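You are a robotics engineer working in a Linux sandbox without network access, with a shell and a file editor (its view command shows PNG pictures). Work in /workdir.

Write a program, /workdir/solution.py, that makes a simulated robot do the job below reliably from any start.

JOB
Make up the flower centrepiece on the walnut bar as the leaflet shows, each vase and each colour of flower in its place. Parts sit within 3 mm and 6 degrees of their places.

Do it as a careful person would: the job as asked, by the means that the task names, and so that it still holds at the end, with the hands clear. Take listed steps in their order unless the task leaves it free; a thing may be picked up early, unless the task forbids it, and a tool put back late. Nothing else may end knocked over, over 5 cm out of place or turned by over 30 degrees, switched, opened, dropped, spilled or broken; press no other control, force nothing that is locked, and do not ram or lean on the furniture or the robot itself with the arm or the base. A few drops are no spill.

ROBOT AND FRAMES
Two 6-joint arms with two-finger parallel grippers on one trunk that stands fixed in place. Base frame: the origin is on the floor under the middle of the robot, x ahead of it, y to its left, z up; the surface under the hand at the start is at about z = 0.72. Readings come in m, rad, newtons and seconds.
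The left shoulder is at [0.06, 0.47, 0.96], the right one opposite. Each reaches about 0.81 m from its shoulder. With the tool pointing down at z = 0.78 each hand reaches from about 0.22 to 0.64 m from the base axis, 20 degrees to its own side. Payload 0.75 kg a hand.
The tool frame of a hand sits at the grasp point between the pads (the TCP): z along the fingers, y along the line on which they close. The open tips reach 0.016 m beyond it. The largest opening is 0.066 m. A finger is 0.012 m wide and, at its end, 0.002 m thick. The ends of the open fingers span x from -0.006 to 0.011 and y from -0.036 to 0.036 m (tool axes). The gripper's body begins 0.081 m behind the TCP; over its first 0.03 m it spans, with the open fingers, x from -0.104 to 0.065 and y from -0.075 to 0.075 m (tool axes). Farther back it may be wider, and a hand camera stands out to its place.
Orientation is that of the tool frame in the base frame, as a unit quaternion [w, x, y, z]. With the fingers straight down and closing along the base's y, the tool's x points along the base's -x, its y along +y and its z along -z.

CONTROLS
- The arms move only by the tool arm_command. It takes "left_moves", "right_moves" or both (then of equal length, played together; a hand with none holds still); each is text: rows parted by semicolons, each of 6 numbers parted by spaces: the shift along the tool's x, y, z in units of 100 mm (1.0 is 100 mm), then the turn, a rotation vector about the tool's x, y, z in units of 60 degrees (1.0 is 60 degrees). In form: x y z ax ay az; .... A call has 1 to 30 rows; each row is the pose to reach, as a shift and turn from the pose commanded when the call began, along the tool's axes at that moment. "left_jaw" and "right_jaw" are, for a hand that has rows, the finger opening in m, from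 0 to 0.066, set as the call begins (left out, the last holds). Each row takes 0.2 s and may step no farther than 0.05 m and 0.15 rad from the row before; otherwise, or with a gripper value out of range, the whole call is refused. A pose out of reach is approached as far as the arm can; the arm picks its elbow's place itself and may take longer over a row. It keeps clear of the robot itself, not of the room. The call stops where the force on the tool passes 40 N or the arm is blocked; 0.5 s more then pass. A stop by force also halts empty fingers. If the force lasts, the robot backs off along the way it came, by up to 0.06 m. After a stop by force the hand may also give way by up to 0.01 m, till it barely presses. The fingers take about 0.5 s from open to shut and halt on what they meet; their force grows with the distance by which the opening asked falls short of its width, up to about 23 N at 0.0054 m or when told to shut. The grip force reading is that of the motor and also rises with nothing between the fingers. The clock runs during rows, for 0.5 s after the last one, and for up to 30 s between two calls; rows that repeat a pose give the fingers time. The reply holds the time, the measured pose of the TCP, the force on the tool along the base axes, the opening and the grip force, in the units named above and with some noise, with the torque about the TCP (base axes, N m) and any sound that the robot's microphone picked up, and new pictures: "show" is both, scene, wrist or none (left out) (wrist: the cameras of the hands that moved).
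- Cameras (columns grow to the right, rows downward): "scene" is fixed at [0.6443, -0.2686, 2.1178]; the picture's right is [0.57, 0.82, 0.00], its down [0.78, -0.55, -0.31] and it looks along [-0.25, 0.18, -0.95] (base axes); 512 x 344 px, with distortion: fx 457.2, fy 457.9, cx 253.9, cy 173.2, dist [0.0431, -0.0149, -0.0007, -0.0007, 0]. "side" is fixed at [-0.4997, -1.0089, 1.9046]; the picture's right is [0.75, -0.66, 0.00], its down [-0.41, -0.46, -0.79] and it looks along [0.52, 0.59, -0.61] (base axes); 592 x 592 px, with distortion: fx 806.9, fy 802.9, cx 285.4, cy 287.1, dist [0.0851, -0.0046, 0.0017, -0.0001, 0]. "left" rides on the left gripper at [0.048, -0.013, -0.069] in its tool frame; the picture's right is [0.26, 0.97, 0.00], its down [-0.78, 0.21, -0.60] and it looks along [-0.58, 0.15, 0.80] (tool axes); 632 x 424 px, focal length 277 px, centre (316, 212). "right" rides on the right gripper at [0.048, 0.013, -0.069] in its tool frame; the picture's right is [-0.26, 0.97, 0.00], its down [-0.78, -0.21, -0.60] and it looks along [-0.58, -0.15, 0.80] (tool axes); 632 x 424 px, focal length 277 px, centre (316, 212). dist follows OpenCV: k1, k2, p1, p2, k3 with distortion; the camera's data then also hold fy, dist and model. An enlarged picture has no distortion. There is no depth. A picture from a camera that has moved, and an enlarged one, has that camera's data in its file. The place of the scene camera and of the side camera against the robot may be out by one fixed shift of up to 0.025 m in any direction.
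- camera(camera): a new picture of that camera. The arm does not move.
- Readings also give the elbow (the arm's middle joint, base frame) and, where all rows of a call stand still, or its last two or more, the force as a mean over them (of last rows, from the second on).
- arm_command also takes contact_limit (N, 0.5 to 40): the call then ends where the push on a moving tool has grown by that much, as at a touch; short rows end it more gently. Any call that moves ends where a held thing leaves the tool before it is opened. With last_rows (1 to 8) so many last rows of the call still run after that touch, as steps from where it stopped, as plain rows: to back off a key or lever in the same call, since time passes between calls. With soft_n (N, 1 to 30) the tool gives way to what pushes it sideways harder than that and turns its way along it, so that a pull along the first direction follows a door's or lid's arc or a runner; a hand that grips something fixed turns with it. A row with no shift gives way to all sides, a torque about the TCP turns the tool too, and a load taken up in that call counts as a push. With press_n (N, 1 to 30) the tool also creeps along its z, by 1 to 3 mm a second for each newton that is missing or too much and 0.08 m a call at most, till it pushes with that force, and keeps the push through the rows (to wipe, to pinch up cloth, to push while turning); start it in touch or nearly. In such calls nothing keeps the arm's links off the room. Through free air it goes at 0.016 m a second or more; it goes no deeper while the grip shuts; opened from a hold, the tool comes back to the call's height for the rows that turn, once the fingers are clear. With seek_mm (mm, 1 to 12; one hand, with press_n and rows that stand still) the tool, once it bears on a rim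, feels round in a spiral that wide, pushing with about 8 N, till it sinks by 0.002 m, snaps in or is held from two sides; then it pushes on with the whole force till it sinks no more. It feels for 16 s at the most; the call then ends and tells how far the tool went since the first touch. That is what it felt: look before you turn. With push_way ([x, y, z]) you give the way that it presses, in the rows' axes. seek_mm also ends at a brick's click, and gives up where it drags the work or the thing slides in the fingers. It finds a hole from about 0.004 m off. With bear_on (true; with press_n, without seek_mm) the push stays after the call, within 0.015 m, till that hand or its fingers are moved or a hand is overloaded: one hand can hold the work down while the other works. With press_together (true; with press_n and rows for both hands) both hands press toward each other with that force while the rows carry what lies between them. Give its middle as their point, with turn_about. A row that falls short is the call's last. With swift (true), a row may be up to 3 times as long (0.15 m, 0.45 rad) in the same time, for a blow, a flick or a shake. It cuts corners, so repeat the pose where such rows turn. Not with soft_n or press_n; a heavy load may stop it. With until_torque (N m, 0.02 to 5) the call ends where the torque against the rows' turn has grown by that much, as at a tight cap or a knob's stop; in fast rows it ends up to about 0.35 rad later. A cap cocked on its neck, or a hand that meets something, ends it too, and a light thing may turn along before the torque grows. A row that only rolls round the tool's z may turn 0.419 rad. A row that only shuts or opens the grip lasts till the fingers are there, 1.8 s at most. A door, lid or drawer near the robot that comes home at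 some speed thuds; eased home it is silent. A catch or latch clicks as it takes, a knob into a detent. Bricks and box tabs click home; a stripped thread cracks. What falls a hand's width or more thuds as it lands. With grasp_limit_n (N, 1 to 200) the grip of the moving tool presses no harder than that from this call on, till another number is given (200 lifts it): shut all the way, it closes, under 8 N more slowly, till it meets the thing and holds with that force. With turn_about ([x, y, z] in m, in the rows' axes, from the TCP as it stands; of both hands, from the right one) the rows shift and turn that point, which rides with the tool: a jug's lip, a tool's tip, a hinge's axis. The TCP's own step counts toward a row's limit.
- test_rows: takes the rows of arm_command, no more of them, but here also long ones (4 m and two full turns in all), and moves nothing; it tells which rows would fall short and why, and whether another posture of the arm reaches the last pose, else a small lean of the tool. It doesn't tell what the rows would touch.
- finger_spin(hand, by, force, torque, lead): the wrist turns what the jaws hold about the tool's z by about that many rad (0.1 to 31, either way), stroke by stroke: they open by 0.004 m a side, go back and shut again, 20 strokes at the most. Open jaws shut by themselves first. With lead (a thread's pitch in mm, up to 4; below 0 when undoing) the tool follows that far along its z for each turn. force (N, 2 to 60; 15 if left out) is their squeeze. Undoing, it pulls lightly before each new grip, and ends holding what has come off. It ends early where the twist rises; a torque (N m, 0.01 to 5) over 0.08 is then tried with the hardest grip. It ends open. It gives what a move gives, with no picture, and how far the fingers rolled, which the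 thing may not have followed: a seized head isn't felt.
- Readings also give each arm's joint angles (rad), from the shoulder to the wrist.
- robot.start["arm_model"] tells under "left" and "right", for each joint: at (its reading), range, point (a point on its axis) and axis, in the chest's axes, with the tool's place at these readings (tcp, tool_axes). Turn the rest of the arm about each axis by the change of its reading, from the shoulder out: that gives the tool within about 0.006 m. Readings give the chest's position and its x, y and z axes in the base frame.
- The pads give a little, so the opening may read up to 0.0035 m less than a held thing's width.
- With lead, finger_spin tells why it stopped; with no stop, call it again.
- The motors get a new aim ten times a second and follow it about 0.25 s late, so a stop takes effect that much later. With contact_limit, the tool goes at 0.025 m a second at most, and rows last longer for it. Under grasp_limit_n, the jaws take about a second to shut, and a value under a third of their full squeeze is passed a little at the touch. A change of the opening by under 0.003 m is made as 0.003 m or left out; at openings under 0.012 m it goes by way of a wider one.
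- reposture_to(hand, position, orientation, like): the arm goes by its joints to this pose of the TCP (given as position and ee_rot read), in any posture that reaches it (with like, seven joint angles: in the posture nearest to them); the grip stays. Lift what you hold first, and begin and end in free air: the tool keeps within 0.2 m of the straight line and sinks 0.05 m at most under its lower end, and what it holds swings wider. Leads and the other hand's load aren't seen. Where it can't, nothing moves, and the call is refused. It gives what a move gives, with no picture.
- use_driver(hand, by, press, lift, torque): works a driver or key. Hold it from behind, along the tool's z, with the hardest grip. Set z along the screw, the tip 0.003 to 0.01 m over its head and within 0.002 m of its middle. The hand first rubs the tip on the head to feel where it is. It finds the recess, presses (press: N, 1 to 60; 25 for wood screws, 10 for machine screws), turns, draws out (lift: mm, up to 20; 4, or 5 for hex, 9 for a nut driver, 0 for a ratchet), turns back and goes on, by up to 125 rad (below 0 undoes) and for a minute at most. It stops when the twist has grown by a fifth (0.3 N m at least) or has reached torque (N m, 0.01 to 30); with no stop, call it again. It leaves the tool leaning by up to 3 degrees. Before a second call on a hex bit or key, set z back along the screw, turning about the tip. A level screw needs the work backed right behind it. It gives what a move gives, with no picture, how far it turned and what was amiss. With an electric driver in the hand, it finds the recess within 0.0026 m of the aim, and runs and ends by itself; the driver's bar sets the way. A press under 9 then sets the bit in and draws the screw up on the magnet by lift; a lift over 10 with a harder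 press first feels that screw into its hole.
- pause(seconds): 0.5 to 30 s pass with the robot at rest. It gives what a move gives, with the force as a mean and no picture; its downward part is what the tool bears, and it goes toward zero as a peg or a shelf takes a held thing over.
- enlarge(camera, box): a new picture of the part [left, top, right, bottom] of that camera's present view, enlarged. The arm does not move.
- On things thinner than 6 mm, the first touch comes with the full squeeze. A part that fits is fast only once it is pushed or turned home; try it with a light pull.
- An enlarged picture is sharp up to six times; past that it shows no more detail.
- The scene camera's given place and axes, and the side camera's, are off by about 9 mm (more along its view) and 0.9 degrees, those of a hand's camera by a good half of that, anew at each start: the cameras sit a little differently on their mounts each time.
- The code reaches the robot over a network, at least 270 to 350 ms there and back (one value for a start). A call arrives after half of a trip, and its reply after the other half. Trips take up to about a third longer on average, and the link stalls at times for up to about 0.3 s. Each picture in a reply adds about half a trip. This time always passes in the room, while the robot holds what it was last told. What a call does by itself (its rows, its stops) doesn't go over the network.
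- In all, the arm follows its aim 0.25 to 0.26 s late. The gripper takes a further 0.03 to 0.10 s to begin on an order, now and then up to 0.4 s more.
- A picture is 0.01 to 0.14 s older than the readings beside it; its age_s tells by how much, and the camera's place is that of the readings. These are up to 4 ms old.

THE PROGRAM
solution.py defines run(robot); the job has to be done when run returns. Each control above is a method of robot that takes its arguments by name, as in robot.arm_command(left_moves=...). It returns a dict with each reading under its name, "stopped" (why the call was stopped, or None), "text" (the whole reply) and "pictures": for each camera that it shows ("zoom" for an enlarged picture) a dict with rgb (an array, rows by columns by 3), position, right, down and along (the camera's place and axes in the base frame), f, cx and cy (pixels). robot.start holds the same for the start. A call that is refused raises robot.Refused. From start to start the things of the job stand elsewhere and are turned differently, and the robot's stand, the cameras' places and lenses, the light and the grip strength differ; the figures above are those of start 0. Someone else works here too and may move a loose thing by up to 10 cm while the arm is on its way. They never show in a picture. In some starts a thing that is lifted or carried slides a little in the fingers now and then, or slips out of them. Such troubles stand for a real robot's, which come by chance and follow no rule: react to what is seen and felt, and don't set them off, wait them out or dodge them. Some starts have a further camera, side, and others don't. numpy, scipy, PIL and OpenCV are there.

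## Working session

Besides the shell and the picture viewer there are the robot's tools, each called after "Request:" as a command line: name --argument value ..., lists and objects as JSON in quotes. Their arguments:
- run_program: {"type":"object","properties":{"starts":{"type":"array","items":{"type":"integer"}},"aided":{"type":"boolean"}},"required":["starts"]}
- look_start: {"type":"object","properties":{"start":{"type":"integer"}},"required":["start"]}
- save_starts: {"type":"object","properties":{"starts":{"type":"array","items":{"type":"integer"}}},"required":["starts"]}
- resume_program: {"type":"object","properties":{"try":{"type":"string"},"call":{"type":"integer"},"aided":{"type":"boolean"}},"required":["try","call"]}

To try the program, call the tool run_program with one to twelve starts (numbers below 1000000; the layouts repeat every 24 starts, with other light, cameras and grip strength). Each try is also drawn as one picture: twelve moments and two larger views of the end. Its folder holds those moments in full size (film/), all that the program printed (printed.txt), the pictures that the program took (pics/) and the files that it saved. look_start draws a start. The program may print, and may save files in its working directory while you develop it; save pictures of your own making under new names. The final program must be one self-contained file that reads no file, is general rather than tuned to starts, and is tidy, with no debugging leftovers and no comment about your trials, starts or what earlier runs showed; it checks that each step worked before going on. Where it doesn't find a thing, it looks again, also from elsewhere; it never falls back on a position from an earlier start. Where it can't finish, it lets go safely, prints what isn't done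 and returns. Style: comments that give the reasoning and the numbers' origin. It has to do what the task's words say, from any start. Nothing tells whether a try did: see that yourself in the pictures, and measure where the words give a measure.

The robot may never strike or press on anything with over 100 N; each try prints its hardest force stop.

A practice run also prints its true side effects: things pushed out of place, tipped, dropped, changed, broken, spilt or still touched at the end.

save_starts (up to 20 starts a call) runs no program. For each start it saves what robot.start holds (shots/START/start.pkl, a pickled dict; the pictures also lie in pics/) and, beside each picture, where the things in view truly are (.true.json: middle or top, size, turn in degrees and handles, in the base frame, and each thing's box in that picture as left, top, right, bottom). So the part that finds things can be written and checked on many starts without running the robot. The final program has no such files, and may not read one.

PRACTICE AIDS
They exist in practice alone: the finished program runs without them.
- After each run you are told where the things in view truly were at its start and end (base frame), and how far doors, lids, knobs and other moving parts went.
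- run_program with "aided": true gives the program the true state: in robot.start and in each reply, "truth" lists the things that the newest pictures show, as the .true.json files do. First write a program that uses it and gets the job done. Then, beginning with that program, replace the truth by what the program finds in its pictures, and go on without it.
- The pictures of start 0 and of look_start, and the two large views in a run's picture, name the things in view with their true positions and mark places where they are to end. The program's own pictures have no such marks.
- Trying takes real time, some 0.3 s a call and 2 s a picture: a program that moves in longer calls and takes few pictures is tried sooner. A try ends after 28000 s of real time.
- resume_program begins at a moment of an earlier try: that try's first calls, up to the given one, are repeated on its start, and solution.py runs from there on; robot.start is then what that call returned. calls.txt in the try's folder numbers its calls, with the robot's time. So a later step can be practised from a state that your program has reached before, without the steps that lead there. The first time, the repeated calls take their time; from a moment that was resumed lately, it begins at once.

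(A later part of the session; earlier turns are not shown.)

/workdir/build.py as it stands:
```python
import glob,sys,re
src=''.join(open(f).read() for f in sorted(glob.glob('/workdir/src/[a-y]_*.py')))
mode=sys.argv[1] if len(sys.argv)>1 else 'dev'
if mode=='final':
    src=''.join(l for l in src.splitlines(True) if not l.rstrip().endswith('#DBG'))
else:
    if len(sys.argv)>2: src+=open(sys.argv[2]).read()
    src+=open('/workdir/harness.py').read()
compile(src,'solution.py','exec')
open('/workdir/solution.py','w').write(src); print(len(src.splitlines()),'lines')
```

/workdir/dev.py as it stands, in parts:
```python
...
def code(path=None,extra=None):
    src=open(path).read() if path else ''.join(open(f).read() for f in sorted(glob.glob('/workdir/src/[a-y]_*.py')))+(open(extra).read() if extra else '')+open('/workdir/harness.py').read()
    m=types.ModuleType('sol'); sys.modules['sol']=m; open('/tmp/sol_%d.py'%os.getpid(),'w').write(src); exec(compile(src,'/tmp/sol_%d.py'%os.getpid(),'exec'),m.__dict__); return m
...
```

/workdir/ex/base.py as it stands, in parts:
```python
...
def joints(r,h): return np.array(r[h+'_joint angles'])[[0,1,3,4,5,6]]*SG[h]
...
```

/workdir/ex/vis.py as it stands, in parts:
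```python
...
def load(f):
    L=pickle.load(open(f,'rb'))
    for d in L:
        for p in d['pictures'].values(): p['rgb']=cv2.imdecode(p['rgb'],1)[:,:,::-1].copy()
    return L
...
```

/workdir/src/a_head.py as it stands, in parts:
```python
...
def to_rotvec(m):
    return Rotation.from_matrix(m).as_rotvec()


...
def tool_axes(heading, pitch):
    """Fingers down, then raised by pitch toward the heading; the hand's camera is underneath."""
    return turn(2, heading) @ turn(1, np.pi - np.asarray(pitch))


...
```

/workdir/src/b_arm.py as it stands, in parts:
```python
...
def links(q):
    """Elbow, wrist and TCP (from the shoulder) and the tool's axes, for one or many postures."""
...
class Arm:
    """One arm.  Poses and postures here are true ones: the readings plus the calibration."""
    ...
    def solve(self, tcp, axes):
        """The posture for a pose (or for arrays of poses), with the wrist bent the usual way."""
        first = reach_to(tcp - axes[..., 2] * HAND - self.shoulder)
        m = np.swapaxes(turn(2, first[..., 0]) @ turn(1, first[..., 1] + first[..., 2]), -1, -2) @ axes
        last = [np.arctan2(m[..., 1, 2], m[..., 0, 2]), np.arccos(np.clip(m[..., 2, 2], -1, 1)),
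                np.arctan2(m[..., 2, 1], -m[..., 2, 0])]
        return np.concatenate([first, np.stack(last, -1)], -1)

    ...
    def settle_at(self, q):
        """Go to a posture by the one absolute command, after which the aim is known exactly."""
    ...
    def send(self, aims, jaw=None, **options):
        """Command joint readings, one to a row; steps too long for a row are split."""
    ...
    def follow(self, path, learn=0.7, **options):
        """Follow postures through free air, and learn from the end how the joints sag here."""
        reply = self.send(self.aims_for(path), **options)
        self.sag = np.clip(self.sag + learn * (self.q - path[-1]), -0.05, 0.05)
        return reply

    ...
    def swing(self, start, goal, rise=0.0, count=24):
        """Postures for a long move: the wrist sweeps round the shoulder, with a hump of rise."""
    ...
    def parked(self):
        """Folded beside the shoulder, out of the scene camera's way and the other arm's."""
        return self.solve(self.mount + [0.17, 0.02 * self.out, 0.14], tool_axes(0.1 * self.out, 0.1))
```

Request:
run_program --starts '[11,12,13,19]'

```text
start 11: the program ran to its end; ended at 603 s after 233 calls; force stops 0; side effects: centre tall1 is still touched; picture: runs/013_start11/film.png
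truly, at the start (base frame, m): walnut bar middle [0.481, -0.033, 0.735], turned -100.0 degrees; short bud vase middle [0.532, 0.351, 0.757], turned -103.0 degrees; chrysanthemum middle [0.368, -0.295, 0.795], turned -96.0 degrees; tall bud vase middle [0.607, 0.341, 0.772], turned -115.0 degrees; chrysanthemum middle [0.419, -0.358, 0.795], turned -96.0 degrees; short bud vase middle [0.399, 0.383, 0.757], turned -76.0 degrees; chrysanthemum middle [0.312, -0.289, 0.795], turned -96.0 degrees; tall bud vase middle [0.38, 0.252, 0.772], turned -58.0 degrees; chrysanthemum middle [0.306, -0.347, 0.795], turned -96.0 degrees; short bud vase middle [0.511, 0.302, 0.757], turned -56.0 degrees; chrysanthemum middle [0.476, -0.364, 0.795], turned -96.0 degrees; tall bud vase middle [0.497, 0.225, 0.772], turned -54.0 degrees; chrysanthemum middle [0.482, -0.306, 0.795], turned -96.0 degrees; short bud vase middle [0.56, 0.244, 0.757], turned -120.0 degrees; chrysanthemum middle [0.363, -0.353, 0.795], turned -96.0 degrees; candle cup middle [0.299, 0.031, 0.737], turned -114.0 degrees
truly, at the end (base frame, m): walnut bar middle [0.474, -0.013, 0.735], turned -96.0 degrees; short bud vase middle [0.532, 0.351, 0.757], turned -103.0 degrees; chrysanthemum middle [0.368, -0.295, 0.795], turned -96.0 degrees; tall bud vase middle [0.515, 0.087, 0.8], turned -28.0 degrees; chrysanthemum middle [0.419, -0.358, 0.795], turned -96.0 degrees; short bud vase middle [0.399, 0.383, 0.757], turned -76.0 degrees; chrysanthemum middle [0.312, -0.289, 0.795], turned -96.0 degrees; tall bud vase middle [0.38, 0.252, 0.772], turned -58.0 degrees; chrysanthemum middle [0.306, -0.347, 0.795], turned -96.0 degrees; short bud vase middle [0.511, 0.302, 0.757], turned -56.0 degrees; chrysanthemum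 middle [0.476, -0.364, 0.795], turned -96.0 degrees; tall bud vase middle [0.497, 0.225, 0.772], turned -54.0 degrees; chrysanthemum middle [0.482, -0.306, 0.795], turned -96.0 degrees; short bud vase middle [0.56, 0.244, 0.757], turned -120.0 degrees; chrysanthemum middle [0.363, -0.353, 0.795], turned -96.0 degrees; candle cup middle [0.299, 0.031, 0.737], turned -114.0 degrees
55 [-17, -16, -16, 0, 1, -17, -16, -17] [-13, -14, 1, 0, 1, -14, -17, -17]

start 12: the program ran to its end; ended at 587 s after 233 calls; force stops 0; side effects: centre tall3 is still touched; picture: runs/013_start12/film.png
truly, at the start (base frame, m): walnut bar middle [0.502, -0.041, 0.735], turned -98.0 degrees; short bud vase middle [0.448, 0.365, 0.757], turned -94.0 degrees; chrysanthemum middle [0.32, -0.316, 0.795], turned -82.0 degrees; tall bud vase middle [0.402, 0.277, 0.772], turned -72.0 degrees; chrysanthemum middle [0.385, -0.366, 0.795], turned -82.0 degrees; short bud vase middle [0.336, 0.366, 0.757], turned -90.0 degrees; chrysanthemum middle [0.264, -0.324, 0.795], turned -82.0 degrees; tall bud vase middle [0.459, 0.267, 0.772], turned -73.0 degrees; chrysanthemum middle [0.272, -0.382, 0.795], turned -82.0 degrees; short bud vase middle [0.57, 0.239, 0.757], turned -108.0 degrees; chrysanthemum middle [0.441, -0.357, 0.795], turned -82.0 degrees; tall bud vase middle [0.513, 0.221, 0.772], turned -85.0 degrees; chrysanthemum middle [0.433, -0.3, 0.795], turned -82.0 degrees; short bud vase middle [0.414, 0.204, 0.757], turned -109.0 degrees; chrysanthemum middle [0.328, -0.374, 0.795], turned -82.0 degrees; candle cup middle [0.285, 0.032, 0.737], turned -119.0 degrees
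truly, at the end (base frame, m): walnut bar middle [0.492, -0.026, 0.735], turned -93.0 degrees; short bud vase middle [0.448, 0.365, 0.757], turned -94.0 degrees; chrysanthemum middle [0.32, -0.316, 0.795], turned -82.0 degrees; tall bud vase middle [0.402, 0.277, 0.772], turned -72.0 degrees; chrysanthemum middle [0.385, -0.366, 0.795], turned -82.0 degrees; short bud vase middle [0.336, 0.366, 0.757], turned -90.0 degrees; chrysanthemum middle [0.264, -0.324, 0.795], turned -82.0 degrees; tall bud vase middle [0.459, 0.267, 0.772], turned -73.0 degrees; chrysanthemum middle [0.272, -0.382, 0.795], turned -82.0 degrees; short bud vase middle [0.57, 0.239, 0.757], turned -108.0 degrees; chrysanthemum middle [0.441, -0.357, 0.795], turned -82.0 degrees; tall bud vase middle [0.535, 0.083, 0.803], turned -136.0 degrees; chrysanthemum middle [0.433, -0.3, 0.795], turned -82.0 degrees; short bud vase middle [0.414, 0.204, 0.757], turned -109.0 degrees; chrysanthemum middle [0.328, -0.374, 0.795], turned -82.0 degrees; candle cup middle [0.285, 0.032, 0.737], turned -119.0 degrees
55 [0, 0, -18, -18, -17, 1, -20, -2] [0, -1, -17, -17, -13, -1, 0, -3]

start 13: the program ran to its end; ended at 581 s after 231 calls; force stops 0; side effects: centre tall3 is still touched; picture: runs/013_start13/film.png
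truly, at the start (base frame, m): walnut bar middle [0.48, -0.052, 0.735], turned -101.0 degrees; short bud vase middle [0.499, 0.363, 0.757], turned -68.0 degrees; chrysanthemum middle [0.366, -0.32, 0.795], turned -87.0 degrees; tall bud vase middle [0.379, 0.276, 0.772], turned -129.0 degrees; chrysanthemum middle [0.426, -0.374, 0.795], turned -87.0 degrees; short bud vase middle [0.326, 0.37, 0.757], turned -117.0 degrees; chrysanthemum middle [0.309, -0.323, 0.795], turned -87.0 degrees; tall bud vase middle [0.381, 0.223, 0.772], turned -128.0 degrees; chrysanthemum middle [0.312, -0.381, 0.795], turned -87.0 degrees; short bud vase middle [0.435, 0.324, 0.757], turned -106.0 degrees; chrysanthemum middle [0.483, -0.371, 0.795], turned -87.0 degrees; tall bud vase middle [0.539, 0.235, 0.772], turned -119.0 degrees; chrysanthemum middle [0.479, -0.313, 0.795], turned -87.0 degrees; short bud vase middle [0.435, 0.218, 0.757], turned -70.0 degrees; chrysanthemum middle [0.369, -0.377, 0.795], turned -87.0 degrees; candle cup middle [0.309, 0.035, 0.737], turned -88.0 degrees
truly, at the end (base frame, m): walnut bar middle [0.478, -0.051, 0.735], turned -100.0 degrees; short bud vase middle [0.499, 0.363, 0.757], turned -68.0 degrees; chrysanthemum middle [0.366, -0.32, 0.795], turned -87.0 degrees; tall bud vase middle [0.379, 0.276, 0.772], turned -129.0 degrees; chrysanthemum middle [0.426, -0.374, 0.795], turned -87.0 degrees; short bud vase middle [0.326, 0.37, 0.757], turned -117.0 degrees; chrysanthemum middle [0.309, -0.323, 0.795], turned -87.0 degrees; tall bud vase middle [0.381, 0.223, 0.772], turned -128.0 degrees; chrysanthemum middle [0.312, -0.381, 0.795], turned -87.0 degrees; short bud vase middle [0.435, 0.324, 0.757], turned -106.0 degrees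; chrysanthemum middle [0.483, -0.371, 0.795], turned -87.0 degrees; tall bud vase middle [0.501, 0.066, 0.822], turned -130.0 degrees; chrysanthemum middle [0.479, -0.313, 0.795], turned -87.0 degrees; short bud vase middle [0.435, 0.218, 0.757], turned -70.0 degrees; chrysanthemum middle [0.369, -0.377, 0.795], turned -87.0 degrees; candle cup middle [0.309, 0.035, 0.737], turned -88.0 degrees
30 [1, -16, -16, -19, 0, -6, -27, -59] [-15, 1, -3, -2, -3, -14, -18, -28]

start 19: the program ran to its end; ended at 597 s after 231 calls; force stops 0; side effects: centre tall2 is still touched; picture: runs/013_start19/film.png
truly, at the start (base frame, m): walnut bar middle [0.457, -0.043, 0.735], turned -97.0 degrees; short bud vase middle [0.465, 0.331, 0.757], turned -88.0 degrees; chrysanthemum middle [0.346, -0.333, 0.795], turned -70.0 degrees; tall bud vase middle [0.496, 0.385, 0.772], turned -98.0 degrees; chrysanthemum middle [0.419, -0.368, 0.795], turned -70.0 degrees; short bud vase middle [0.515, 0.342, 0.757], turned -86.0 degrees; chrysanthemum middle [0.292, -0.353, 0.795], turned -70.0 degrees; tall bud vase middle [0.571, 0.208, 0.772], turned -101.0 degrees; chrysanthemum middle [0.313, -0.408, 0.795], turned -70.0 degrees; short bud vase middle [0.605, 0.293, 0.757], turned -59.0 degrees; chrysanthemum middle [0.473, -0.348, 0.795], turned -70.0 degrees; tall bud vase middle [0.378, 0.23, 0.772], turned -126.0 degrees; chrysanthemum middle [0.453, -0.294, 0.795], turned -70.0 degrees; short bud vase middle [0.46, 0.224, 0.757], turned -78.0 degrees; chrysanthemum middle [0.366, -0.388, 0.795], turned -70.0 degrees; candle cup middle [0.315, 0.047, 0.737], turned -77.0 degrees
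truly, at the end (base frame, m): walnut bar middle [0.456, -0.042, 0.735], turned -97.0 degrees; short bud vase middle [0.465, 0.331, 0.757], turned -88.0 degrees; chrysanthemum middle [0.346, -0.333, 0.795], turned -70.0 degrees; tall bud vase middle [0.496, 0.385, 0.772], turned -98.0 degrees; chrysanthemum middle [0.419, -0.368, 0.795], turned -70.0 degrees; short bud vase middle [0.515, 0.342, 0.757], turned -86.0 degrees; chrysanthemum middle [0.292, -0.353, 0.795], turned -70.0 degrees; tall bud vase middle [0.494, 0.061, 0.825], turned -116.0 degrees; chrysanthemum middle [0.313, -0.408, 0.795], turned -70.0 degrees; short bud vase middle [0.605, 0.293, 0.757], turned -59.0 degrees; chrysanthemum middle [0.473, -0.348, 0.795], turned -70.0 degrees; tall bud vase middle [0.378, 0.23, 0.772], turned -126.0 degrees; chrysanthemum middle [0.453, -0.294, 0.795], turned -70.0 degrees; short bud vase middle [0.46, 0.224, 0.757], turned -78.0 degrees; chrysanthemum middle [0.366, -0.388, 0.795], turned -70.0 degrees; candle cup middle [0.315, 0.047, 0.737], turned -77.0 degrees
30 [-17, -1, 1, 1, -17, -10, -21, -29] [-15, -7, -16, -1, -8, -10, -12, -17]
```

```bash
cd /workdir && grep -E "SEEK [a-zA-Z]" runs/013*/notes.txt | cut -c18-330 | head -5; grep -E "foot|grip" runs/013_start12/notes.txt | cut -c1-140| head -42; grep grip runs/013_start13/notes.txt | cut -c1-130
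```

```text
notes.txt:[73 181s] SEEK time: 181.1 left_position: [0.534, 0.059, 0.8405] left_ee_rot: [0.478, -0.021, 0.878, 0.021] left_force: [2.5, 0.1, 7.0] left_mean force: [0.39, 0.59, 4.76] left_wrist_torque: [0.23, -0.07, 0.03] left_grip_width: 0.024 left_grasp_force: 22.4 left_joint angles: [0.942, 0.869, 0.0, 1.262, 
notes.txt:[94 234s] SEEK time: 234.3 left_position: [0.5405, 0.0557, 0.8388] left_ee_rot: [0.424, -0.02, 0.905, -0.003] left_force: [1.5, -4.0, 6.2] left_mean force: [-0.37, 0.67, 4.38] left_wrist_torque: [-0.13, 0.0, 0.0] left_grip_width: 0.0242 left_grasp_force: 23.0 left_joint angles: [0.904, 0.86, 0.0, 1.211
notes.txt:[71 181s] SEEK time: 181.4 left_position: [0.5358, 0.0395, 0.8396] left_ee_rot: [0.251, 0.34, 0.9, -0.107] left_force: [-5.5, 2.2, 5.5] left_mean force: [0.01, 0.05, 4.52] left_wrist_torque: [0.02, 0.3, 0.05] left_grip_width: 0.0244 left_grasp_force: 29.5 left_joint angles: [0.73, 0.815, 0.0, 1.141, 0.
notes.txt:[94 236s] SEEK time: 236.3 left_position: [0.5016, 0.0466, 0.8386] left_ee_rot: [0.233, 0.384, 0.891, -0.065] left_force: [1.6, -2.6, 4.3] left_mean force: [-0.92, -0.53, 4.71] left_wrist_torque: [-0.01, -0.03, -0.01] left_grip_width: 0.0244 left_grasp_force: 21.7 left_joint angles: [0.78, 0.74, 0.0, 1
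[70 161s] grip [73.7507 -0.9072 51.3141] [-47.388    1.3166 -32.1784] bar [  504.2881   -37.6683 -1698.2536]
[72 164s] home foot [-1.7 -0.7  6.4] tilt [-0.1 -0.1]
[73 181s] SEEK time: 181.1 left_position: [0.534, 0.059, 0.8405] left_ee_rot: [0.478, -0.021, 0.878, 0.021] left_force: [2.5, 0.1, 7.0] left
[73 181s] seek foot [-8.2 -3.8  0.5] tilt [-1.8 -0.1]
[74 183s] after foot [-8.3 -4.1  0.4] tilt [-1.8 -0. ]
[75 185s] out foot [-17.3  -3.5   0.5] tilt [-0.3 -0.1]
[79 189s] grip [73.2858 -3.723  50.3766] [-48.2788   4.415  -30.5364] bar [  505.0124   -38.0266 -1698.3787]
[82 193s] home foot [1.4 0.8 6.4] tilt [ 0.1 -0.2]
[83 195s] down foot [ 3.  -1.9  0.1] tilt [-0.5  0.2]
[84 202s] spiral1 foot [ 1.9 -2.  -0.6] tilt [-0.9  0.4]
[85 209s] spiral2 foot [ 8.  -3.3 -0.2] tilt [-1.6  0.5]
[86 210s] out foot [ 7.8 -1.2  7.1] tilt [-1.4  0.1]
[90 214s] grip [68.0265  1.5606 56.1286] [-43.2908   0.1347 -37.5325] bar [  506.0352   -38.6075 -1699.1761]
[93 218s] home foot [ 0.2 -0.4  9.1] tilt [0.1 0.1]
[94 234s] SEEK time: 234.3 left_position: [0.5405, 0.0557, 0.8388] left_ee_rot: [0.424, -0.02, 0.905, -0.003] left_force: [1.5, -4.0, 6.2] l
[94 234s] seek foot [-6.7 -6.9  0.3] tilt [-1.7  1.1]
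[95 236s] after foot [-6.7 -6.5  0.2] tilt [-1.7  1.1]
[96 238s] out foot [-10.5  -0.4  -0.4] tilt [-0.1  0.5]
[100 242s] grip [66.5022 -1.254  56.2003] [-43.5628   1.8584 -37.1703] bar [  504.6132   -37.7134 -1697.5653]
[103 246s] home foot [0.5 4.  4.8] tilt [ 0.4 -0.5]
[104 248s] down foot [ 1.5 -0.1 -0.2] tilt [-0.4 -0.2]
[105 255s] spiral1 foot [ 1.3 -1.3 -0.6] tilt [-1.   0.7]
[106 261s] spiral2 foot [ 6.4 -2.6 -0.6] tilt [-1.5  0.5]
[107 263s] out foot [4.4 0.6 6.1] tilt [-0.8  0. ]
[111 267s] grip [63.248   0.4615 57.7312] [-41.01     0.4562 -40.0097] bar [  504.8722   -37.816  -1698.212 ]
[114 271s] home foot [-4.2  3.5  2.4] tilt [ 0.4 -0.6]
[115 291s] seek foot [ -2.3  -2.2 -17.4] tilt [-1.4  1.5]
[116 293s] after foot [ -2.   -2.  -17.6] tilt [-1.3  1.4]
[117 296s] out foot [-6.1  1.5 -2.4] tilt [0.2 0.8]
[121 300s] grip [58.9604 -1.223  61.5767] [-37.7321   1.6933 -43.084 ] bar [  504.4665   -37.7955 -1698.674 ]
[124 304s] home foot [-2.3  2.6 -0. ] tilt [ 0.3 -0.6]
[125 305s] down foot [ 2.   2.1 -0.7] tilt [-0.7 -0.6]
[126 312s] spiral1 foot [ -4.9   2.9 -16.4] tilt [ 0.3 -0.6]
[127 318s] spiral2 foot [  0.7   2.7 -17.4] tilt [-0.1 -0.4]
[128 321s] out foot [-5.6  8.4 -6.3] tilt [ 1.6 -1.8]
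[132 326s] grip [60.0545 -3.2887 60.8601] [-38.3849   3.2089 -42.4159] bar [  503.2892   -33.4334 -1687.9331]
[135 330s] home foot [-3.   1.5 -4.1] tilt [ 0.9 -0.7]
[136 349s] seek foot [ 12.6   0.5 -18.3] tilt [-0.3  0.1]
[137 351s] after foot [ 12.8   0.6 -18.3] tilt [-0.3  0.1]
[138 354s] out foot [10.7  6.1 -6.6] tilt [ 1.3 -0.4]
[142 358s] grip [58.6376 -4.6131 60.497 ] [-37.2684   4.3552 -43.3002] bar [  505.3315   -28.8161 -1685.8617]
[145 362s] home foot [-6.7  3.3 -3.4] tilt [ 1.2 -0.6]
[67 158s] grip [45.5172 -0.2549 76.9935] [-29.1605   0.7208 -49.3148] bar [  486.0054   -49.3359 -1754.0215]
[71 181s] SEEK time: 181.4 left_position: [0.5358, 0.0395, 0.8396] left_ee_rot: [0.251, 0.34, 0.9, -0.107] left_force: [-5.5, 2.2,
[77 189s] grip [46.1802 -0.1436 77.8499] [-28.5493   0.8825 -49.6685] bar [  485.9587   -49.2465 -1753.4175]
[88 215s] grip [46.1714  0.5803 75.548 ] [-29.6743   0.196  -49.0123] bar [  485.7292   -49.0843 -1753.2949]
left_grip_width: 0.0242
right_grip_width: 0.066
[98 233s] grip [47.223   1.0217 74.89  ] [-30.8272  -0.0717 -48.2958] bar [  485.956    -49.1596 -1753.2842]
[109 258s] grip [49.9864  1.2225 72.7708] [-32.6944  -0.2437 -47.0513] bar [  485.8761   -49.3583 -1753.6982]
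left_grip_width: 0.0242
right_grip_width: 0.066
[119 288s] grip [52.1824  2.4323 73.3253] [-33.4013  -1.3148 -46.5342] bar [  485.3916   -48.8829 -1750.5164]
[130 312s] grip [52.8208  3.7751 73.2988] [-32.7349  -2.7309 -46.9444] bar [  485.3366   -49.0062 -1750.2564]
[140 346s] grip [48.2169  1.2806 73.1121] [-31.7769  -0.3961 -47.6747] bar [  483.8962   -48.3775 -1742.8023]
[151 372s] grip [50.1743 -0.1965 73.4565] [-32.7302   0.7287 -47.0214] bar [  483.742    -48.1825 -1741.3166]
[161 403s] grip [51.086   0.2922 72.4709] [-33.4276   0.4506 -46.5317] bar [  483.9814   -48.1777 -1741.2572]
[172 428s] grip [50.625   0.204  69.8781] [-33.793    0.4157 -46.2673] bar [  483.8709   -48.161  -1741.0626]
[182 458s] grip [48.7079 -0.785  69.9864] [-31.6072   1.1722 -47.7747] bar [  483.9013   -48.011  -1741.0234]
[193 484s] grip [46.981  -0.794  70.6763] [-29.6755   1.3326 -48.9938] bar [  483.9553   -48.3155 -1741.0805]
left_grip_width: 0.0242
right_grip_width: 0.066
[203 506s] grip [46.2197 -2.0148 70.3239] [-29.6437   2.0183 -48.9896] bar [  483.7852   -48.1784 -1740.9433]
[214 531s] grip [46.5417 -2.0567 73.6293] [-28.8592   2.0239 -49.4556] bar [  483.841    -48.1788 -1741.2487]
[224 559s] grip [45.0928 -2.9285 72.3723] [-28.3991   2.9629 -49.6741] bar [  483.844    -48.1777 -1740.537 ]
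```

```bash
cd /workdir
cat > ex/t5.py <<'E'

def run(robot):
    import pickle
    arms=[Arm(robot,'left'),Arm(robot,'right')]; rng=np.random.default_rng(0); D=[]
    for a in arms: a.settle_at(a.parked())
    for a,rad,pitch,off in ((arms[0],.62,.8,.3),(arms[1],.53,.2,0.)):
        az=-a.out*.9; q0=a.solve(a.shoulder+[rad*np.cos(az),rad*np.sin(az),-.05],tool_axes(az+off,pitch))
        a.follow(a.swing(a.q,q0)); base=a.aim.copy()
        E=np.eye(6); B=np.array([.006,.012,.009,.008,.005,.007])
        for name in ('slow','fast','dither','slow02','tiny'):
            for rep in range(14):
                d=rng.uniform(-.003,.003,6); m=np.ones(6)
                if name in('slow02','tiny'): m=np.array([1.,0,1,0,0,0])
                t=base+d*m; s=np.array([1,-1,1,1,1,1])*m
                if name in('slow','slow02'): rows=[t-s*(2*B+.008)*k for k in (1,1,1,.75,.5,.35,.25,.17,.1,.05,.02,0)]
                if name=='fast': rows=[t-s*(2*B+.008)*k for k in (1,1,1,0,0)]
                if name=='tiny': rows=[t-s*(2*B+.004)*k for k in (1,1,1,0,0)]
                if name=='dither': rows=[t+s*B*k*(-1)**(i//2) for i,k in enumerate(np.repeat(np.linspace(1.8,.5,14),2))]+[t]
                a.send(rows); r1=a.joints.copy()
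                a.send([t-s*B*(name!='dither')]); r2=a.joints.copy()
                D.append((a.side,name,t,r1,r2))
        for rep in range(6):
            r=[a.joints.copy()]; t=a.aim.copy()
            for k in (1,2,3,4):
                a.send([t+E[1]*(.008*k+.006*(j-2)/2) for j in range(3)]); r.append(a.joints.copy())
            a.send([t-E[1]*.02]*3+[t]); D.append((a.side,'sh',t,r,None))
        a.follow(a.swing(a.q,a.parked()))
    pickle.dump(D,open('D.pkl','wb'))
E
python3 build.py dev ex/t5.py
```

```text
1331 lines
```

Request:
run_program --starts '[14,15]'

```text
start 14: the program ran to its end; ended at 725 s after 346 calls; force stops 0; side effects: none; picture: runs/014_start14/film.png
truly, at the start (base frame, m): walnut bar middle [0.484, -0.026, 0.735], turned -101.0 degrees; short bud vase middle [0.43, 0.377, 0.757], turned -78.0 degrees; chrysanthemum middle [0.331, -0.302, 0.795], turned -93.0 degrees; tall bud vase middle [0.524, 0.364, 0.772], turned -127.0 degrees; chrysanthemum middle [0.385, -0.363, 0.795], turned -93.0 degrees; short bud vase middle [0.376, 0.284, 0.757], turned -112.0 degrees; chrysanthemum middle [0.274, -0.299, 0.795], turned -93.0 degrees; tall bud vase middle [0.434, 0.264, 0.772], turned -87.0 degrees; chrysanthemum middle [0.271, -0.357, 0.795], turned -93.0 degrees; short bud vase middle [0.571, 0.288, 0.757], turned -67.0 degrees; chrysanthemum middle [0.442, -0.366, 0.795], turned -93.0 degrees; tall bud vase middle [0.535, 0.24, 0.772], turned -82.0 degrees; chrysanthemum middle [0.445, -0.308, 0.795], turned -93.0 degrees; short bud vase middle [0.38, 0.237, 0.757], turned -89.0 degrees; chrysanthemum middle [0.328, -0.36, 0.795], turned -93.0 degrees; candle cup middle [0.313, 0.057, 0.737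], turned -84.0 degrees
truly, at the end (base frame, m): walnut bar middle [0.484, -0.026, 0.735], turned -101.0 degrees; short bud vase middle [0.43, 0.377, 0.757], turned -78.0 degrees; chrysanthemum middle [0.331, -0.302, 0.795], turned -93.0 degrees; tall bud vase middle [0.524, 0.364, 0.772], turned -127.0 degrees; chrysanthemum middle [0.385, -0.363, 0.795], turned -93.0 degrees; short bud vase middle [0.376, 0.284, 0.757], turned -112.0 degrees; chrysanthemum middle [0.274, -0.299, 0.795], turned -93.0 degrees; tall bud vase middle [0.434, 0.264, 0.772], turned -87.0 degrees; chrysanthemum middle [0.271, -0.357, 0.795], turned -93.0 degrees; short bud vase middle [0.571, 0.288, 0.757], turned -67.0 degrees; chrysanthemum middle [0.442, -0.366, 0.795], turned -93.0 degrees; tall bud vase middle [0.535, 0.24, 0.772], turned -82.0 degrees; chrysanthemum middle [0.445, -0.308, 0.795], turned -93.0 degrees; short bud vase middle [0.38, 0.237, 0.757], turned -89.0 degrees; chrysanthemum middle [0.328, -0.36, 0.795], turned -93.0 degrees; candle cup middle [0.313, 0.057, 0.737], turned -84.0 degrees

start 15: the program ran to its end; ended at 752 s after 346 calls; force stops 0; side effects: none; picture: runs/014_start15/film.png
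truly, at the start (base frame, m): walnut bar middle [0.506, 0.02, 0.735], turned -97.0 degrees; short bud vase middle [0.519, 0.371, 0.757], turned -61.0 degrees; chrysanthemum middle [0.473, -0.293, 0.795], turned -94.0 degrees; tall bud vase middle [0.614, 0.386, 0.772], turned -97.0 degrees; chrysanthemum middle [0.526, -0.355, 0.795], turned -94.0 degrees; short bud vase middle [0.463, 0.391, 0.757], turned -69.0 degrees; chrysanthemum middle [0.417, -0.289, 0.795], turned -94.0 degrees; tall bud vase middle [0.516, 0.323, 0.772], turned -102.0 degrees; chrysanthemum middle [0.412, -0.347, 0.795], turned -94.0 degrees; short bud vase middle [0.579, 0.263, 0.757], turned -60.0 degrees; chrysanthemum middle [0.583, -0.359, 0.795], turned -94.0 degrees; tall bud vase middle [0.467, 0.315, 0.772], turned -100.0 degrees; chrysanthemum middle [0.587, -0.301, 0.795], turned -94.0 degrees; short bud vase middle [0.472, 0.255, 0.757], turned -94.0 degrees; chrysanthemum middle [0.469, -0.351, 0.795], turned -94.0 degrees; candle cup middle [0.373, 0.098, 0.737], turned -100.0 degrees
truly, at the end (base frame, m): walnut bar middle [0.506, 0.02, 0.735], turned -97.0 degrees; short bud vase middle [0.519, 0.371, 0.757], turned -61.0 degrees; chrysanthemum middle [0.473, -0.293, 0.795], turned -94.0 degrees; tall bud vase middle [0.614, 0.386, 0.772], turned -97.0 degrees; chrysanthemum middle [0.526, -0.355, 0.795], turned -94.0 degrees; short bud vase middle [0.463, 0.391, 0.757], turned -69.0 degrees; chrysanthemum middle [0.417, -0.289, 0.795], turned -94.0 degrees; tall bud vase middle [0.516, 0.323, 0.772], turned -102.0 degrees; chrysanthemum middle [0.412, -0.347, 0.795], turned -94.0 degrees; short bud vase middle [0.579, 0.263, 0.757], turned -60.0 degrees; chrysanthemum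 middle [0.583, -0.359, 0.795], turned -94.0 degrees; tall bud vase middle [0.467, 0.315, 0.772], turned -100.0 degrees; chrysanthemum middle [0.587, -0.301, 0.795], turned -94.0 degrees; short bud vase middle [0.472, 0.255, 0.757], turned -94.0 degrees; chrysanthemum middle [0.469, -0.351, 0.795], turned -94.0 degrees; candle cup middle [0.373, 0.098, 0.737], turned -100.0 degrees
```

```bash
cd /workdir && python3 - <<'E'
import pickle,numpy as np
np.set_printoptions(precision=1,suppress=True,linewidth=160)
for r in ('14','15'):
    D=pickle.load(open(f'runs/014_start{r}/D.pkl','rb'))
    for side in ('left','right'):
        for name in ('slow','fast','dither','slow02','tiny'):
            X=[d for d in D if d[0]==side and d[1]==name]; e=np.array([d[3]-d[2] for d in X])*1e3; c=np.array([d[4]-d[3] for d in X])*1e3
            print(r,side,name.ljust(7),'mean',e.mean(0),'sd',e.std(0),'recentre',c.mean(0))
        X=[d for d in D if d[0]==side and d[1]=='sh']
        for d in X[1:3]: print('   sh',[ (1e3*(x-d[3][0])).round(1).tolist() for x in d[3][2::2]], [round(1e3*(x-d[3][0])[1],1) for x in d[3]])
E
```

```text
14 left slow    mean [-6.  36.1  4.4 -5.7 -0.2 -0.1] sd [1.6 1.8 2.4 6.1 3.8 6.2] recentre [ 0.1 -0.4  0.1 -1.6 -1.1 -5.5]
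14 left fast    mean [-5.7 32.1  6.9 -3.9  1.3 -5.3] sd [2.7 3.4 5.5 7.3 3.8 9. ] recentre [ 0.  -0.3  0.3 -2.1 -2.3 -3.9]
14 left dither  mean [-2.  21.6 11.6 -5.1  4.3 -2.6] sd [1.2 2.7 4.7 6.4 3.  6.2] recentre [ 0.1 -0.1 -0.   1.1  0.1 -0.5]
14 left slow02  mean [-8.2 18.9  6.8  0.5  1.3 -4.8] sd [1.4 0.5 2.9 5.3 3.4 3.8] recentre [ 0.  -0.1 -0.3  0.8  3.7 -1.7]
14 left tiny    mean [-10.6  19.3   1.5   4.6   5.1  -8.1] sd [1.8 0.6 6.3 6.5 4.5 7.2] recentre [ 0.1  0.2 -0.1 -2.7  2.2  2.1]
   sh [[-0.3, 10.5, 1.4, -23.0, 7.2, 15.1], [0.1, 23.3, 0.9, -21.4, 2.1, 21.6]] [np.float64(0.0), np.float64(2.4), np.float64(10.5), np.float64(15.6), np.float64(23.3)]
   sh [[-0.5, 12.7, 0.4, -5.1, 5.0, 1.1], [-0.1, 26.8, -0.8, -11.5, 0.7, 1.4]] [np.float64(0.0), np.float64(4.4), np.float64(12.7), np.float64(20.9), np.float64(26.8)]
14 right slow    mean [-4.4 33.4  6.3 -2.9 -0.5 -3.3] sd [1.7 1.4 2.8 3.  2.9 4.5] recentre [ 0.1 -0.4 -0.6 -3.3 -1.5 -1.3]
14 right fast    mean [-2.  31.1  8.5 -4.8 -2.3 -1.1] sd [1.9 1.5 3.  2.1 2.6 3.9] recentre [ 0.1 -0.4  0.2 -2.  -0.9 -1.4]
14 right dither  mean [ 2.4 18.2 11.8 -3.1  1.4  3.1] sd [1.1 2.4 4.6 1.5 2.9 2.1] recentre [ 0.  -0.  -0.2  0.   0.1  0.1]
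14 right slow02  mean [-4.1 15.2  6.8 -1.3 -0.6  3.6] sd [1.2 0.7 3.2 1.4 2.7 1.7] recentre [ 0.3 -0.1 -1.4 -0.9  4.5 -0.2]
14 right tiny    mean [-4.9 17.   1.3 -0.2  1.   0.8] sd [1.5 0.7 3.8 1.9 3.2 1.4] recentre [ 0.1 -0.2  0.2 -1.   2.3 -0.2]
   sh [[0.1, 8.4, 0.2, 0.9, -1.8, -0.9], [-0.1, 23.9, -3.5, -0.1, 0.7, -1.5]] [np.float64(0.0), np.float64(0.0), np.float64(8.4), np.float64(20.3), np.float64(23.9)]
   sh [[-0.8, 5.6, 7.3, -1.4, -0.3, -0.5], [-0.1, 23.7, 5.8, -0.3, 2.0, -0.1]] [np.float64(0.0), np.float64(0.2), np.float64(5.6), np.float64(15.2), np.float64(23.7)]
15 left slow    mean [-6.6 37.4  2.  -8.9  1.8  3.2] sd [1.3 1.8 2.7 5.  3.3 4.3] recentre [ 0.1 -0.3  0.2 -2.1 -2.1 -5.5]
15 left fast    mean [-6.  34.5  4.5 -7.8  1.8 -1.1] sd [1.8 3.4 6.4 8.2 4.  8.2] recentre [ 0.  -0.3  0.6  2.6 -2.6 -6.6]
15 left dither  mean [-3.  19.9 12.8 -3.8  3.8 -0.5] sd [1.6 3.1 3.7 6.3 3.9 7. ] recentre [ 0.1 -0.1 -0.1  1.3  0.1 -0.4]
15 left slow02  mean [-9.4 20.1  7.6  3.1  2.8 -4.8] sd [1.6 1.9 3.2 6.9 3.6 6.1] recentre [ 0.1 -0.2  0.2 -0.3  3.1 -1.1]
15 left tiny    mean [-9.5 18.4  3.7  3.5  5.9 -5.3] sd [1.7 0.4 5.3 8.7 4.5 7.9] recentre [ 0.2 -0.   0.4  0.1  1.6  0.2]
   sh [[-0.3, 12.1, -0.5, 16.0, 7.2, -18.8], [-0.3, 25.4, -1.4, 10.0, -5.7, -11.0]] [np.float64(0.0), np.float64(0.8), np.float64(12.1), np.float64(19.8), np.float64(25.4)]
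   sh [[0.0, 8.7, 0.8, -14.4, 3.1, 8.8], [-0.3, 27.8, -1.3, -3.7, 1.7, 5.9]] [np.float64(0.0), np.float64(3.7), np.float64(8.7), np.float64(17.3), np.float64(27.8)]
15 right slow    mean [-4.  36.2  3.9 -5.8  0.3 -3.6] sd [1.6 1.5 2.2 2.8 3.4 3. ] recentre [ 0.2 -0.6  0.3 -1.7 -3.4 -0.3]
15 right fast    mean [-2.1 35.6  5.9 -6.1 -3.5 -0.7] sd [2.3 3.1 5.3 2.6 3.8 3.4] recentre [-0.  -0.6 -0.6 -2.6 -1.1 -0.1]
15 right dither  mean [ 2.1 23.2 11.2 -4.2 -2.6  4. ] sd [1.3 3.  4.  1.5 3.5 1.7] recentre [ 0.  -0.1  0.1 -0.   0.   0. ]
15 right slow02  mean [-4.  20.   8.5 -3.7 -3.   5. ] sd [0.7 0.5 2.6 1.6 2.7 1.3] recentre [ 0.3 -0.1 -2.7 -0.6  3.9 -0.2]
15 right tiny    mean [-3.5 18.7 10.1 -3.6 -3.8  4.2] sd [2.  0.3 3.1 1.5 2.9 1.7] recentre [ 0.  -0.1 -1.6  0.   4.4 -0. ]
   sh [[-0.3, 17.3, -1.9, -1.0, 0.5, 0.4], [-0.8, 28.1, -0.1, 1.9, -6.9, 0.5]] [np.float64(0.0), np.float64(4.8), np.float64(17.3), np.float64(20.7), np.float64(28.1)]
   sh [[-0.1, 12.0, -0.1, 3.5, 5.3, -0.2], [-0.4, 25.4, -3.4, 4.3, 6.1, 0.6]] [np.float64(0.0), np.float64(0.1), np.float64(12.0), np.float64(18.1), np.float64(25.4)]
```

```bash
cd /workdir && python3 - <<'E'
import pickle,numpy as np,dev
S=dev.code(extra='/workdir/ex/t5.py')
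np.set_printoptions(precision=1,suppress=True,linewidth=160)
D=pickle.load(open(f'runs/014_start14/D.pkl','rb'))
for side in ('left','right'):
    for name in ('slow','slow02','tiny'):
        X=[d for d in D if d[0]==side and d[1]==name]
        e=np.array([d[3]-d[2] for d in X])*1e3
        a=S.links(np.array([d[3] for d in X])); b=S.links(np.array([d[2] for d in X]))
        print(side,name,'pos sd',1e3*(a[2]-b[2]).std(0),'rot sd',1e3*S.to_rotvec(a[3]@np.swapaxes(b[3],1,2)).std(0), X[0][2])
        if side=='left' and name!='slow': print(np.c_[1e3*(np.array([d[2] for d in X])-X[0][2])[:,[0,2]],e].T)
E
python3 - <<'E'
import sys; sys.path.insert(0,'/workdir/ex')
import pickle,numpy as np
np.set_printoptions(precision=1,suppress=True,linewidth=200)
L=pickle.load(open('/workdir/runs/009_start1/log.pkl','rb'))
print(type(L),len(L)); x=L[5]; print(type(x), x.keys() if isinstance(x,dict) else [type(i) for i in x])
F=[x for x in L if isinstance(x,dict) and x.get('tag')=='fine'][:24]
print({k:(v if not isinstance(v,dict) else list(v)) for k,v in F[0].items()} if F else '')
E
```

```text
left slow pos sd [0.6 0.6 0.6] rot sd [3.1 2.1 2.6] [-1.   0.6  1.4  0.7  0.5 -0.9]
left slow02 pos sd [0.6 0.5 1. ] rot sd [3.  3.5 2.4] [-1.   0.6  1.4  0.7  0.5 -0.9]
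[[  0.   -1.7  -3.8  -1.5  -0.9  -0.5  -2.5  -3.4  -0.6  -2.8  -1.4  -4.8  -1.8  -0.3]
 [  0.    1.9   0.3  -2.1   3.    2.3  -0.6  -2.2  -2.7   3.1   0.6   0.5  -1.9   0.2]
 [ -9.2  -5.9  -8.7  -5.5  -8.   -8.2 -11.1  -8.1  -8.   -9.   -6.5  -9.   -9.8  -8.1]
 [ 20.   19.7  19.7  18.8  19.   18.9  18.9  18.8  18.7  18.3  18.5  18.6  18.6  18.8]
 [  8.2   7.3   5.9   7.2  -0.7   7.6   8.6  11.3   5.5   8.9   9.4   2.8   5.    8.3]
 [  5.2  -4.3   2.8  -7.9  -2.1  -0.4   7.2  -5.7  -6.6  10.1   2.4   4.6  -1.7   3.8]
 [ -1.4  -2.    4.6  -4.2   9.1   0.3   2.4   3.4   2.6  -1.6  -2.1   4.6   2.6   0.4]
 [ -7.4  -7.   -7.9   1.8   2.7  -6.7  -8.2  -0.3  -5.1  -9.4  -6.8  -2.8  -2.1  -8.3]]
left tiny pos sd [0.9 1.  1.8] rot sd [3.3 2.8 3.1] [-1.   0.6  1.4  0.7  0.5 -0.9]
[[  0.   -0.4  -2.4  -3.9   0.2  -1.3  -3.3  -1.6   0.4   0.3  -0.2  -4.2  -3.7   1.2]
 [  0.    2.3   4.2   3.    1.5   4.5   2.5  -1.1   1.    2.8   1.2   0.6   4.4   3.3]
 [ -8.4 -10.3 -10.5 -10.5  -9.9 -12.5 -12.  -12.7 -11.   -9.2 -11.6  -6.8 -13.9  -9.5]
 [ 18.1  18.9  18.6  18.6  18.5  19.3  19.8  19.9  19.7  19.8  19.8  19.4  19.8  20.3]
 [  0.7   4.9  16.4   8.3   2.2   1.6  -3.9   6.5  -1.6  -2.3  -5.4   5.8  -3.5  -9.1]
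 [  6.5  -0.5  16.6  13.4   6.3  13.4   3.5   4.9  -2.7  -2.   -3.8   4.2   8.3  -4. ]
 [  3.9   3.3  -1.5  -0.3   2.6   7.1   7.4   4.2  11.8   5.2   9.7  -3.2  11.1   9.4]
 [ -8.   -0.9 -20.8 -23.8 -12.2 -15.   -2.   -9.8  -4.7  -4.8  -2.3   0.2  -6.5  -2.7]]
right slow pos sd [0.7 0.9 0.6] rot sd [2.6 3.  2.8] [0.9 0.5 1.3 0.  1.1 0. ]
right slow02 pos sd [0.5 0.7 0.9] rot sd [1.6 1.5 1.5] [0.9 0.5 1.3 0.  1.1 0. ]
right tiny pos sd [0.7 0.6 1.1] rot sd [1.8 1.2 1.5] [0.9 0.5 1.3 0.  1.1 0. ]
<class 'list'> 153
<class 'dict'> dict_keys(['stopped', 'text', 'time', 'left_position', 'left_ee_rot', 'left_force', 'left_wrist_torque', 'left_grip_width', 'left_grasp_force', 'left_joint angles', 'left_elbow', 'right_position', 'right_ee_rot', 'right_force', 'right_wrist_torque', 'right_grip_width', 'right_grasp_force', 'right_joint angles', 'right_elbow', "left joints allow a turn about the tool's z of", 'chest position', 'chest axes', 'tag', 'cmd', 'hand', 'pictures'])
{'stopped': None, 'text': "time: 37.5\nleft_position: [0.3852, -0.0283, 0.9539]\nleft_ee_rot: [0.161, 0.324, 0.929, -0.075]\nleft_force: [2.3, -3.0, 0.8]\nleft_wrist_torque: [0.06, 0.01, 0.01]\nleft_grip_width: 0.0659\nleft_grasp_force: 0.2\nleft_joint angles: [1.023, 0.646, 0.0, 1.002, -0.096, 1.15, 0.374]\nleft_elbow: [0.1789, 0.276, 1.1639]\nright_position: [0.2496, -0.4687, 1.0799]\nright_ee_rot: [0.086, 0.0, 0.996, 0.007]\nright_force: [-0.3, 0.4, 0.4]\nright_wrist_torque: [0.01, 0.02, -0.03]\nright_grip_width: 0.0659\nright_grasp_force: 0.2\nright_joint angles: [-0.01, -0.675, 0.0, 2.094, 0.016, 1.552, -0.009]\nright_elbow: [-0.081, -0.469, 1.2312]\nleft joints allow a turn about the tool's z of: [3.316, -2.618]\nchest position: [-0.0001, 0.0001, 0.9602]\nchest axes: [[1.0, 0.0, 0.0], [0.0, 1.0, 0.0], [0.0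, 0.0, 1.0]]", 'time': 37.5, 'left_position': [0.3852, -0.0283, 0.9539], 'left_ee_rot': [0.161, 0.324, 0.929, -0.075], 'left_force': [2.3, -3.0, 0.8], 'left_wrist_torque': [0.06, 0.01, 0.01], 'left_grip_width': 0.0659, 'left_grasp_force': 0.2, 'left_joint angles': [1.023, 0.646, 0.0, 1.002, -0.096, 1.15, 0.374], 'left_elbow': [0.1789, 0.276, 1.1639], 'right_position': [0.2496, -0.4687, 1.0799], 'right_ee_rot': [0.086, 0.0, 0.996, 0.007], 'right_force': [-0.3, 0.4, 0.4], 'right_wrist_torque': [0.01, 0.02, -0.03], 'right_grip_width': 0.0659, 'right_grasp_force': 0.2, 'right_joint angles': [-0.01, -0.675, 0.0, 2.094, 0.016, 1.552, -0.009], 'right_elbow': [-0.081, -0.469, 1.2312], "left joints allow a turn about the tool's z of": [3.316, -2.618], 'chest position': [-0.0001, 0.0001, 0.9602], 'chest axes': [[1.0, 0.0, 0.0], [0.0, 1.0, 0.0], [0.0, 0.0, 1.0]], 'tag': 'fine', 'cmd': ['left', 'right'], 'hand': 'left', 'pictures': []}
```

```bash
cd /workdir && python3 - <<'E'
import pickle,numpy as np
np.set_printoptions(precision=1,suppress=True,linewidth=220)
for r,sl in (('1',slice(0,24)),('7',slice(24,48))):
    L=pickle.load(open(f'/workdir/runs/009_start{r}/log.pkl','rb'))
    F=[x for x in L if x.get('tag')=='fine'][sl]; h=F[0]['hand']
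    J=np.array([x[h+'_joint angles'] for x in F])[:,[0,1,3,4,5,6]]; P=np.array([x[h+'_position'] for x in F])
    print(np.round(1e3*(J-J[0])).astype(int).T); print(1e3*(P-P[0]).T)
E
```

```text
[[  0   0   0   0   0   0   2   2   2   3   3   3   5   5   5   5   7   7   8   8  10  10  10  12]
 [  0  -2  -2  -2  -4  -4  -5  -5  -7  -7  -7  -7  -9  -9 -11 -11 -12 -12 -16 -16 -18 -18 -18 -18]
 [  0   2   3   3   3   3   5   5   5   7   7   7   7   7   9   9  10  12  16  17  17  17  17  17]
 [  0   0   0  12  12  12  12  12  12  12  12  12  12  12  12  12  12  12  12  12  12  12  12  12]
 [  0   0  -2  -2   0   0   0   0   0   0   2   7   7   7   7   7   5   5   5   4  11  11  11  11]
 [  0   0   1   0  -2  -2  -2  -2  -2  -2  -2   0   1   1   1   3   3   3   6   6  10  10  10  12]]
[[  0.   -0.2  -0.9  -2.7  -2.8  -2.9  -3.3  -3.7  -3.8  -4.5  -5.2  -5.7  -5.8  -5.9  -6.1  -6.6  -7.1  -7.2  -8.7  -9.4 -10.6 -10.7 -10.7 -11.7]
 [  0.    0.1   0.1  -0.9  -0.9  -0.9  -0.7  -0.8  -0.8  -1.1  -1.1  -0.4  -0.6  -0.6  -0.5  -0.5  -0.8  -0.8  -0.4  -0.6  -0.1  -0.2  -0.3  -0.6]
 [  0.    0.   -0.4  -0.7  -0.5  -0.4   0.6   0.7   0.9   1.1   1.2   1.    1.7   1.8   1.9   1.7   2.    2.1   2.6   2.8   2.6   2.8   2.9   3.2]]
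[[  0   0   0   0   0  -2  -2  -4  -4  -4  -7  -7  -9  -9  -9  -9  -9  -9 -10 -10 -10 -10 -10 -10]
 [  0   0   0   4   6   6   6   6   7   7   7   7   7   9   9   9   9  11  11  13  13  13  14  14]
 [  0   0  -2  -4  -5  -5  -5  -7  -7  -7  -7  -7  -7  -7  -7  -7  -9  -9  -9 -10 -10 -10 -12 -12]
 [  0   0  -1  -1  -1  -1   0  11  20  20  20  32  39  35  35  20  14  13  11  11  14  20  23  27]
 [  0   0   0   0  -5  -5  -5  -5  -5  -5  -5  -5  -5  -5  -5 -12 -12 -12 -10 -10 -10 -10 -10 -10]
 [  0   2   2   2   9   9   9  -1  -7  -7  -8 -21 -26 -26 -26  -3   0   4   4   4   6   6   2  -3]]
[[ 0.   0.2  0.4  0.7  2.1  2.3  2.5  3.4  3.7  3.9  5.1  5.8  6.   6.   6.2  7.2  7.2  7.1  7.3  7.5  7.8  8.   8.3  8.6]
 [ 0.  -0.1 -0.1  0.5 -0.1 -0.1  0.  -1.1 -0.8 -0.8 -1.8 -1.6 -1.5 -1.9 -2.  -3.1 -3.3 -3.5 -3.7 -3.7 -3.5 -3.4 -3.3 -3.2]
 [ 0.   0.1  0.2 -0.9 -0.5 -0.4 -0.3  0.3  0.1  0.1  0.2  0.8  1.1  0.2  0.2 -0.7 -1.  -1.3 -1.8 -1.7 -1.7 -1.6 -1.4 -1. ]]
```

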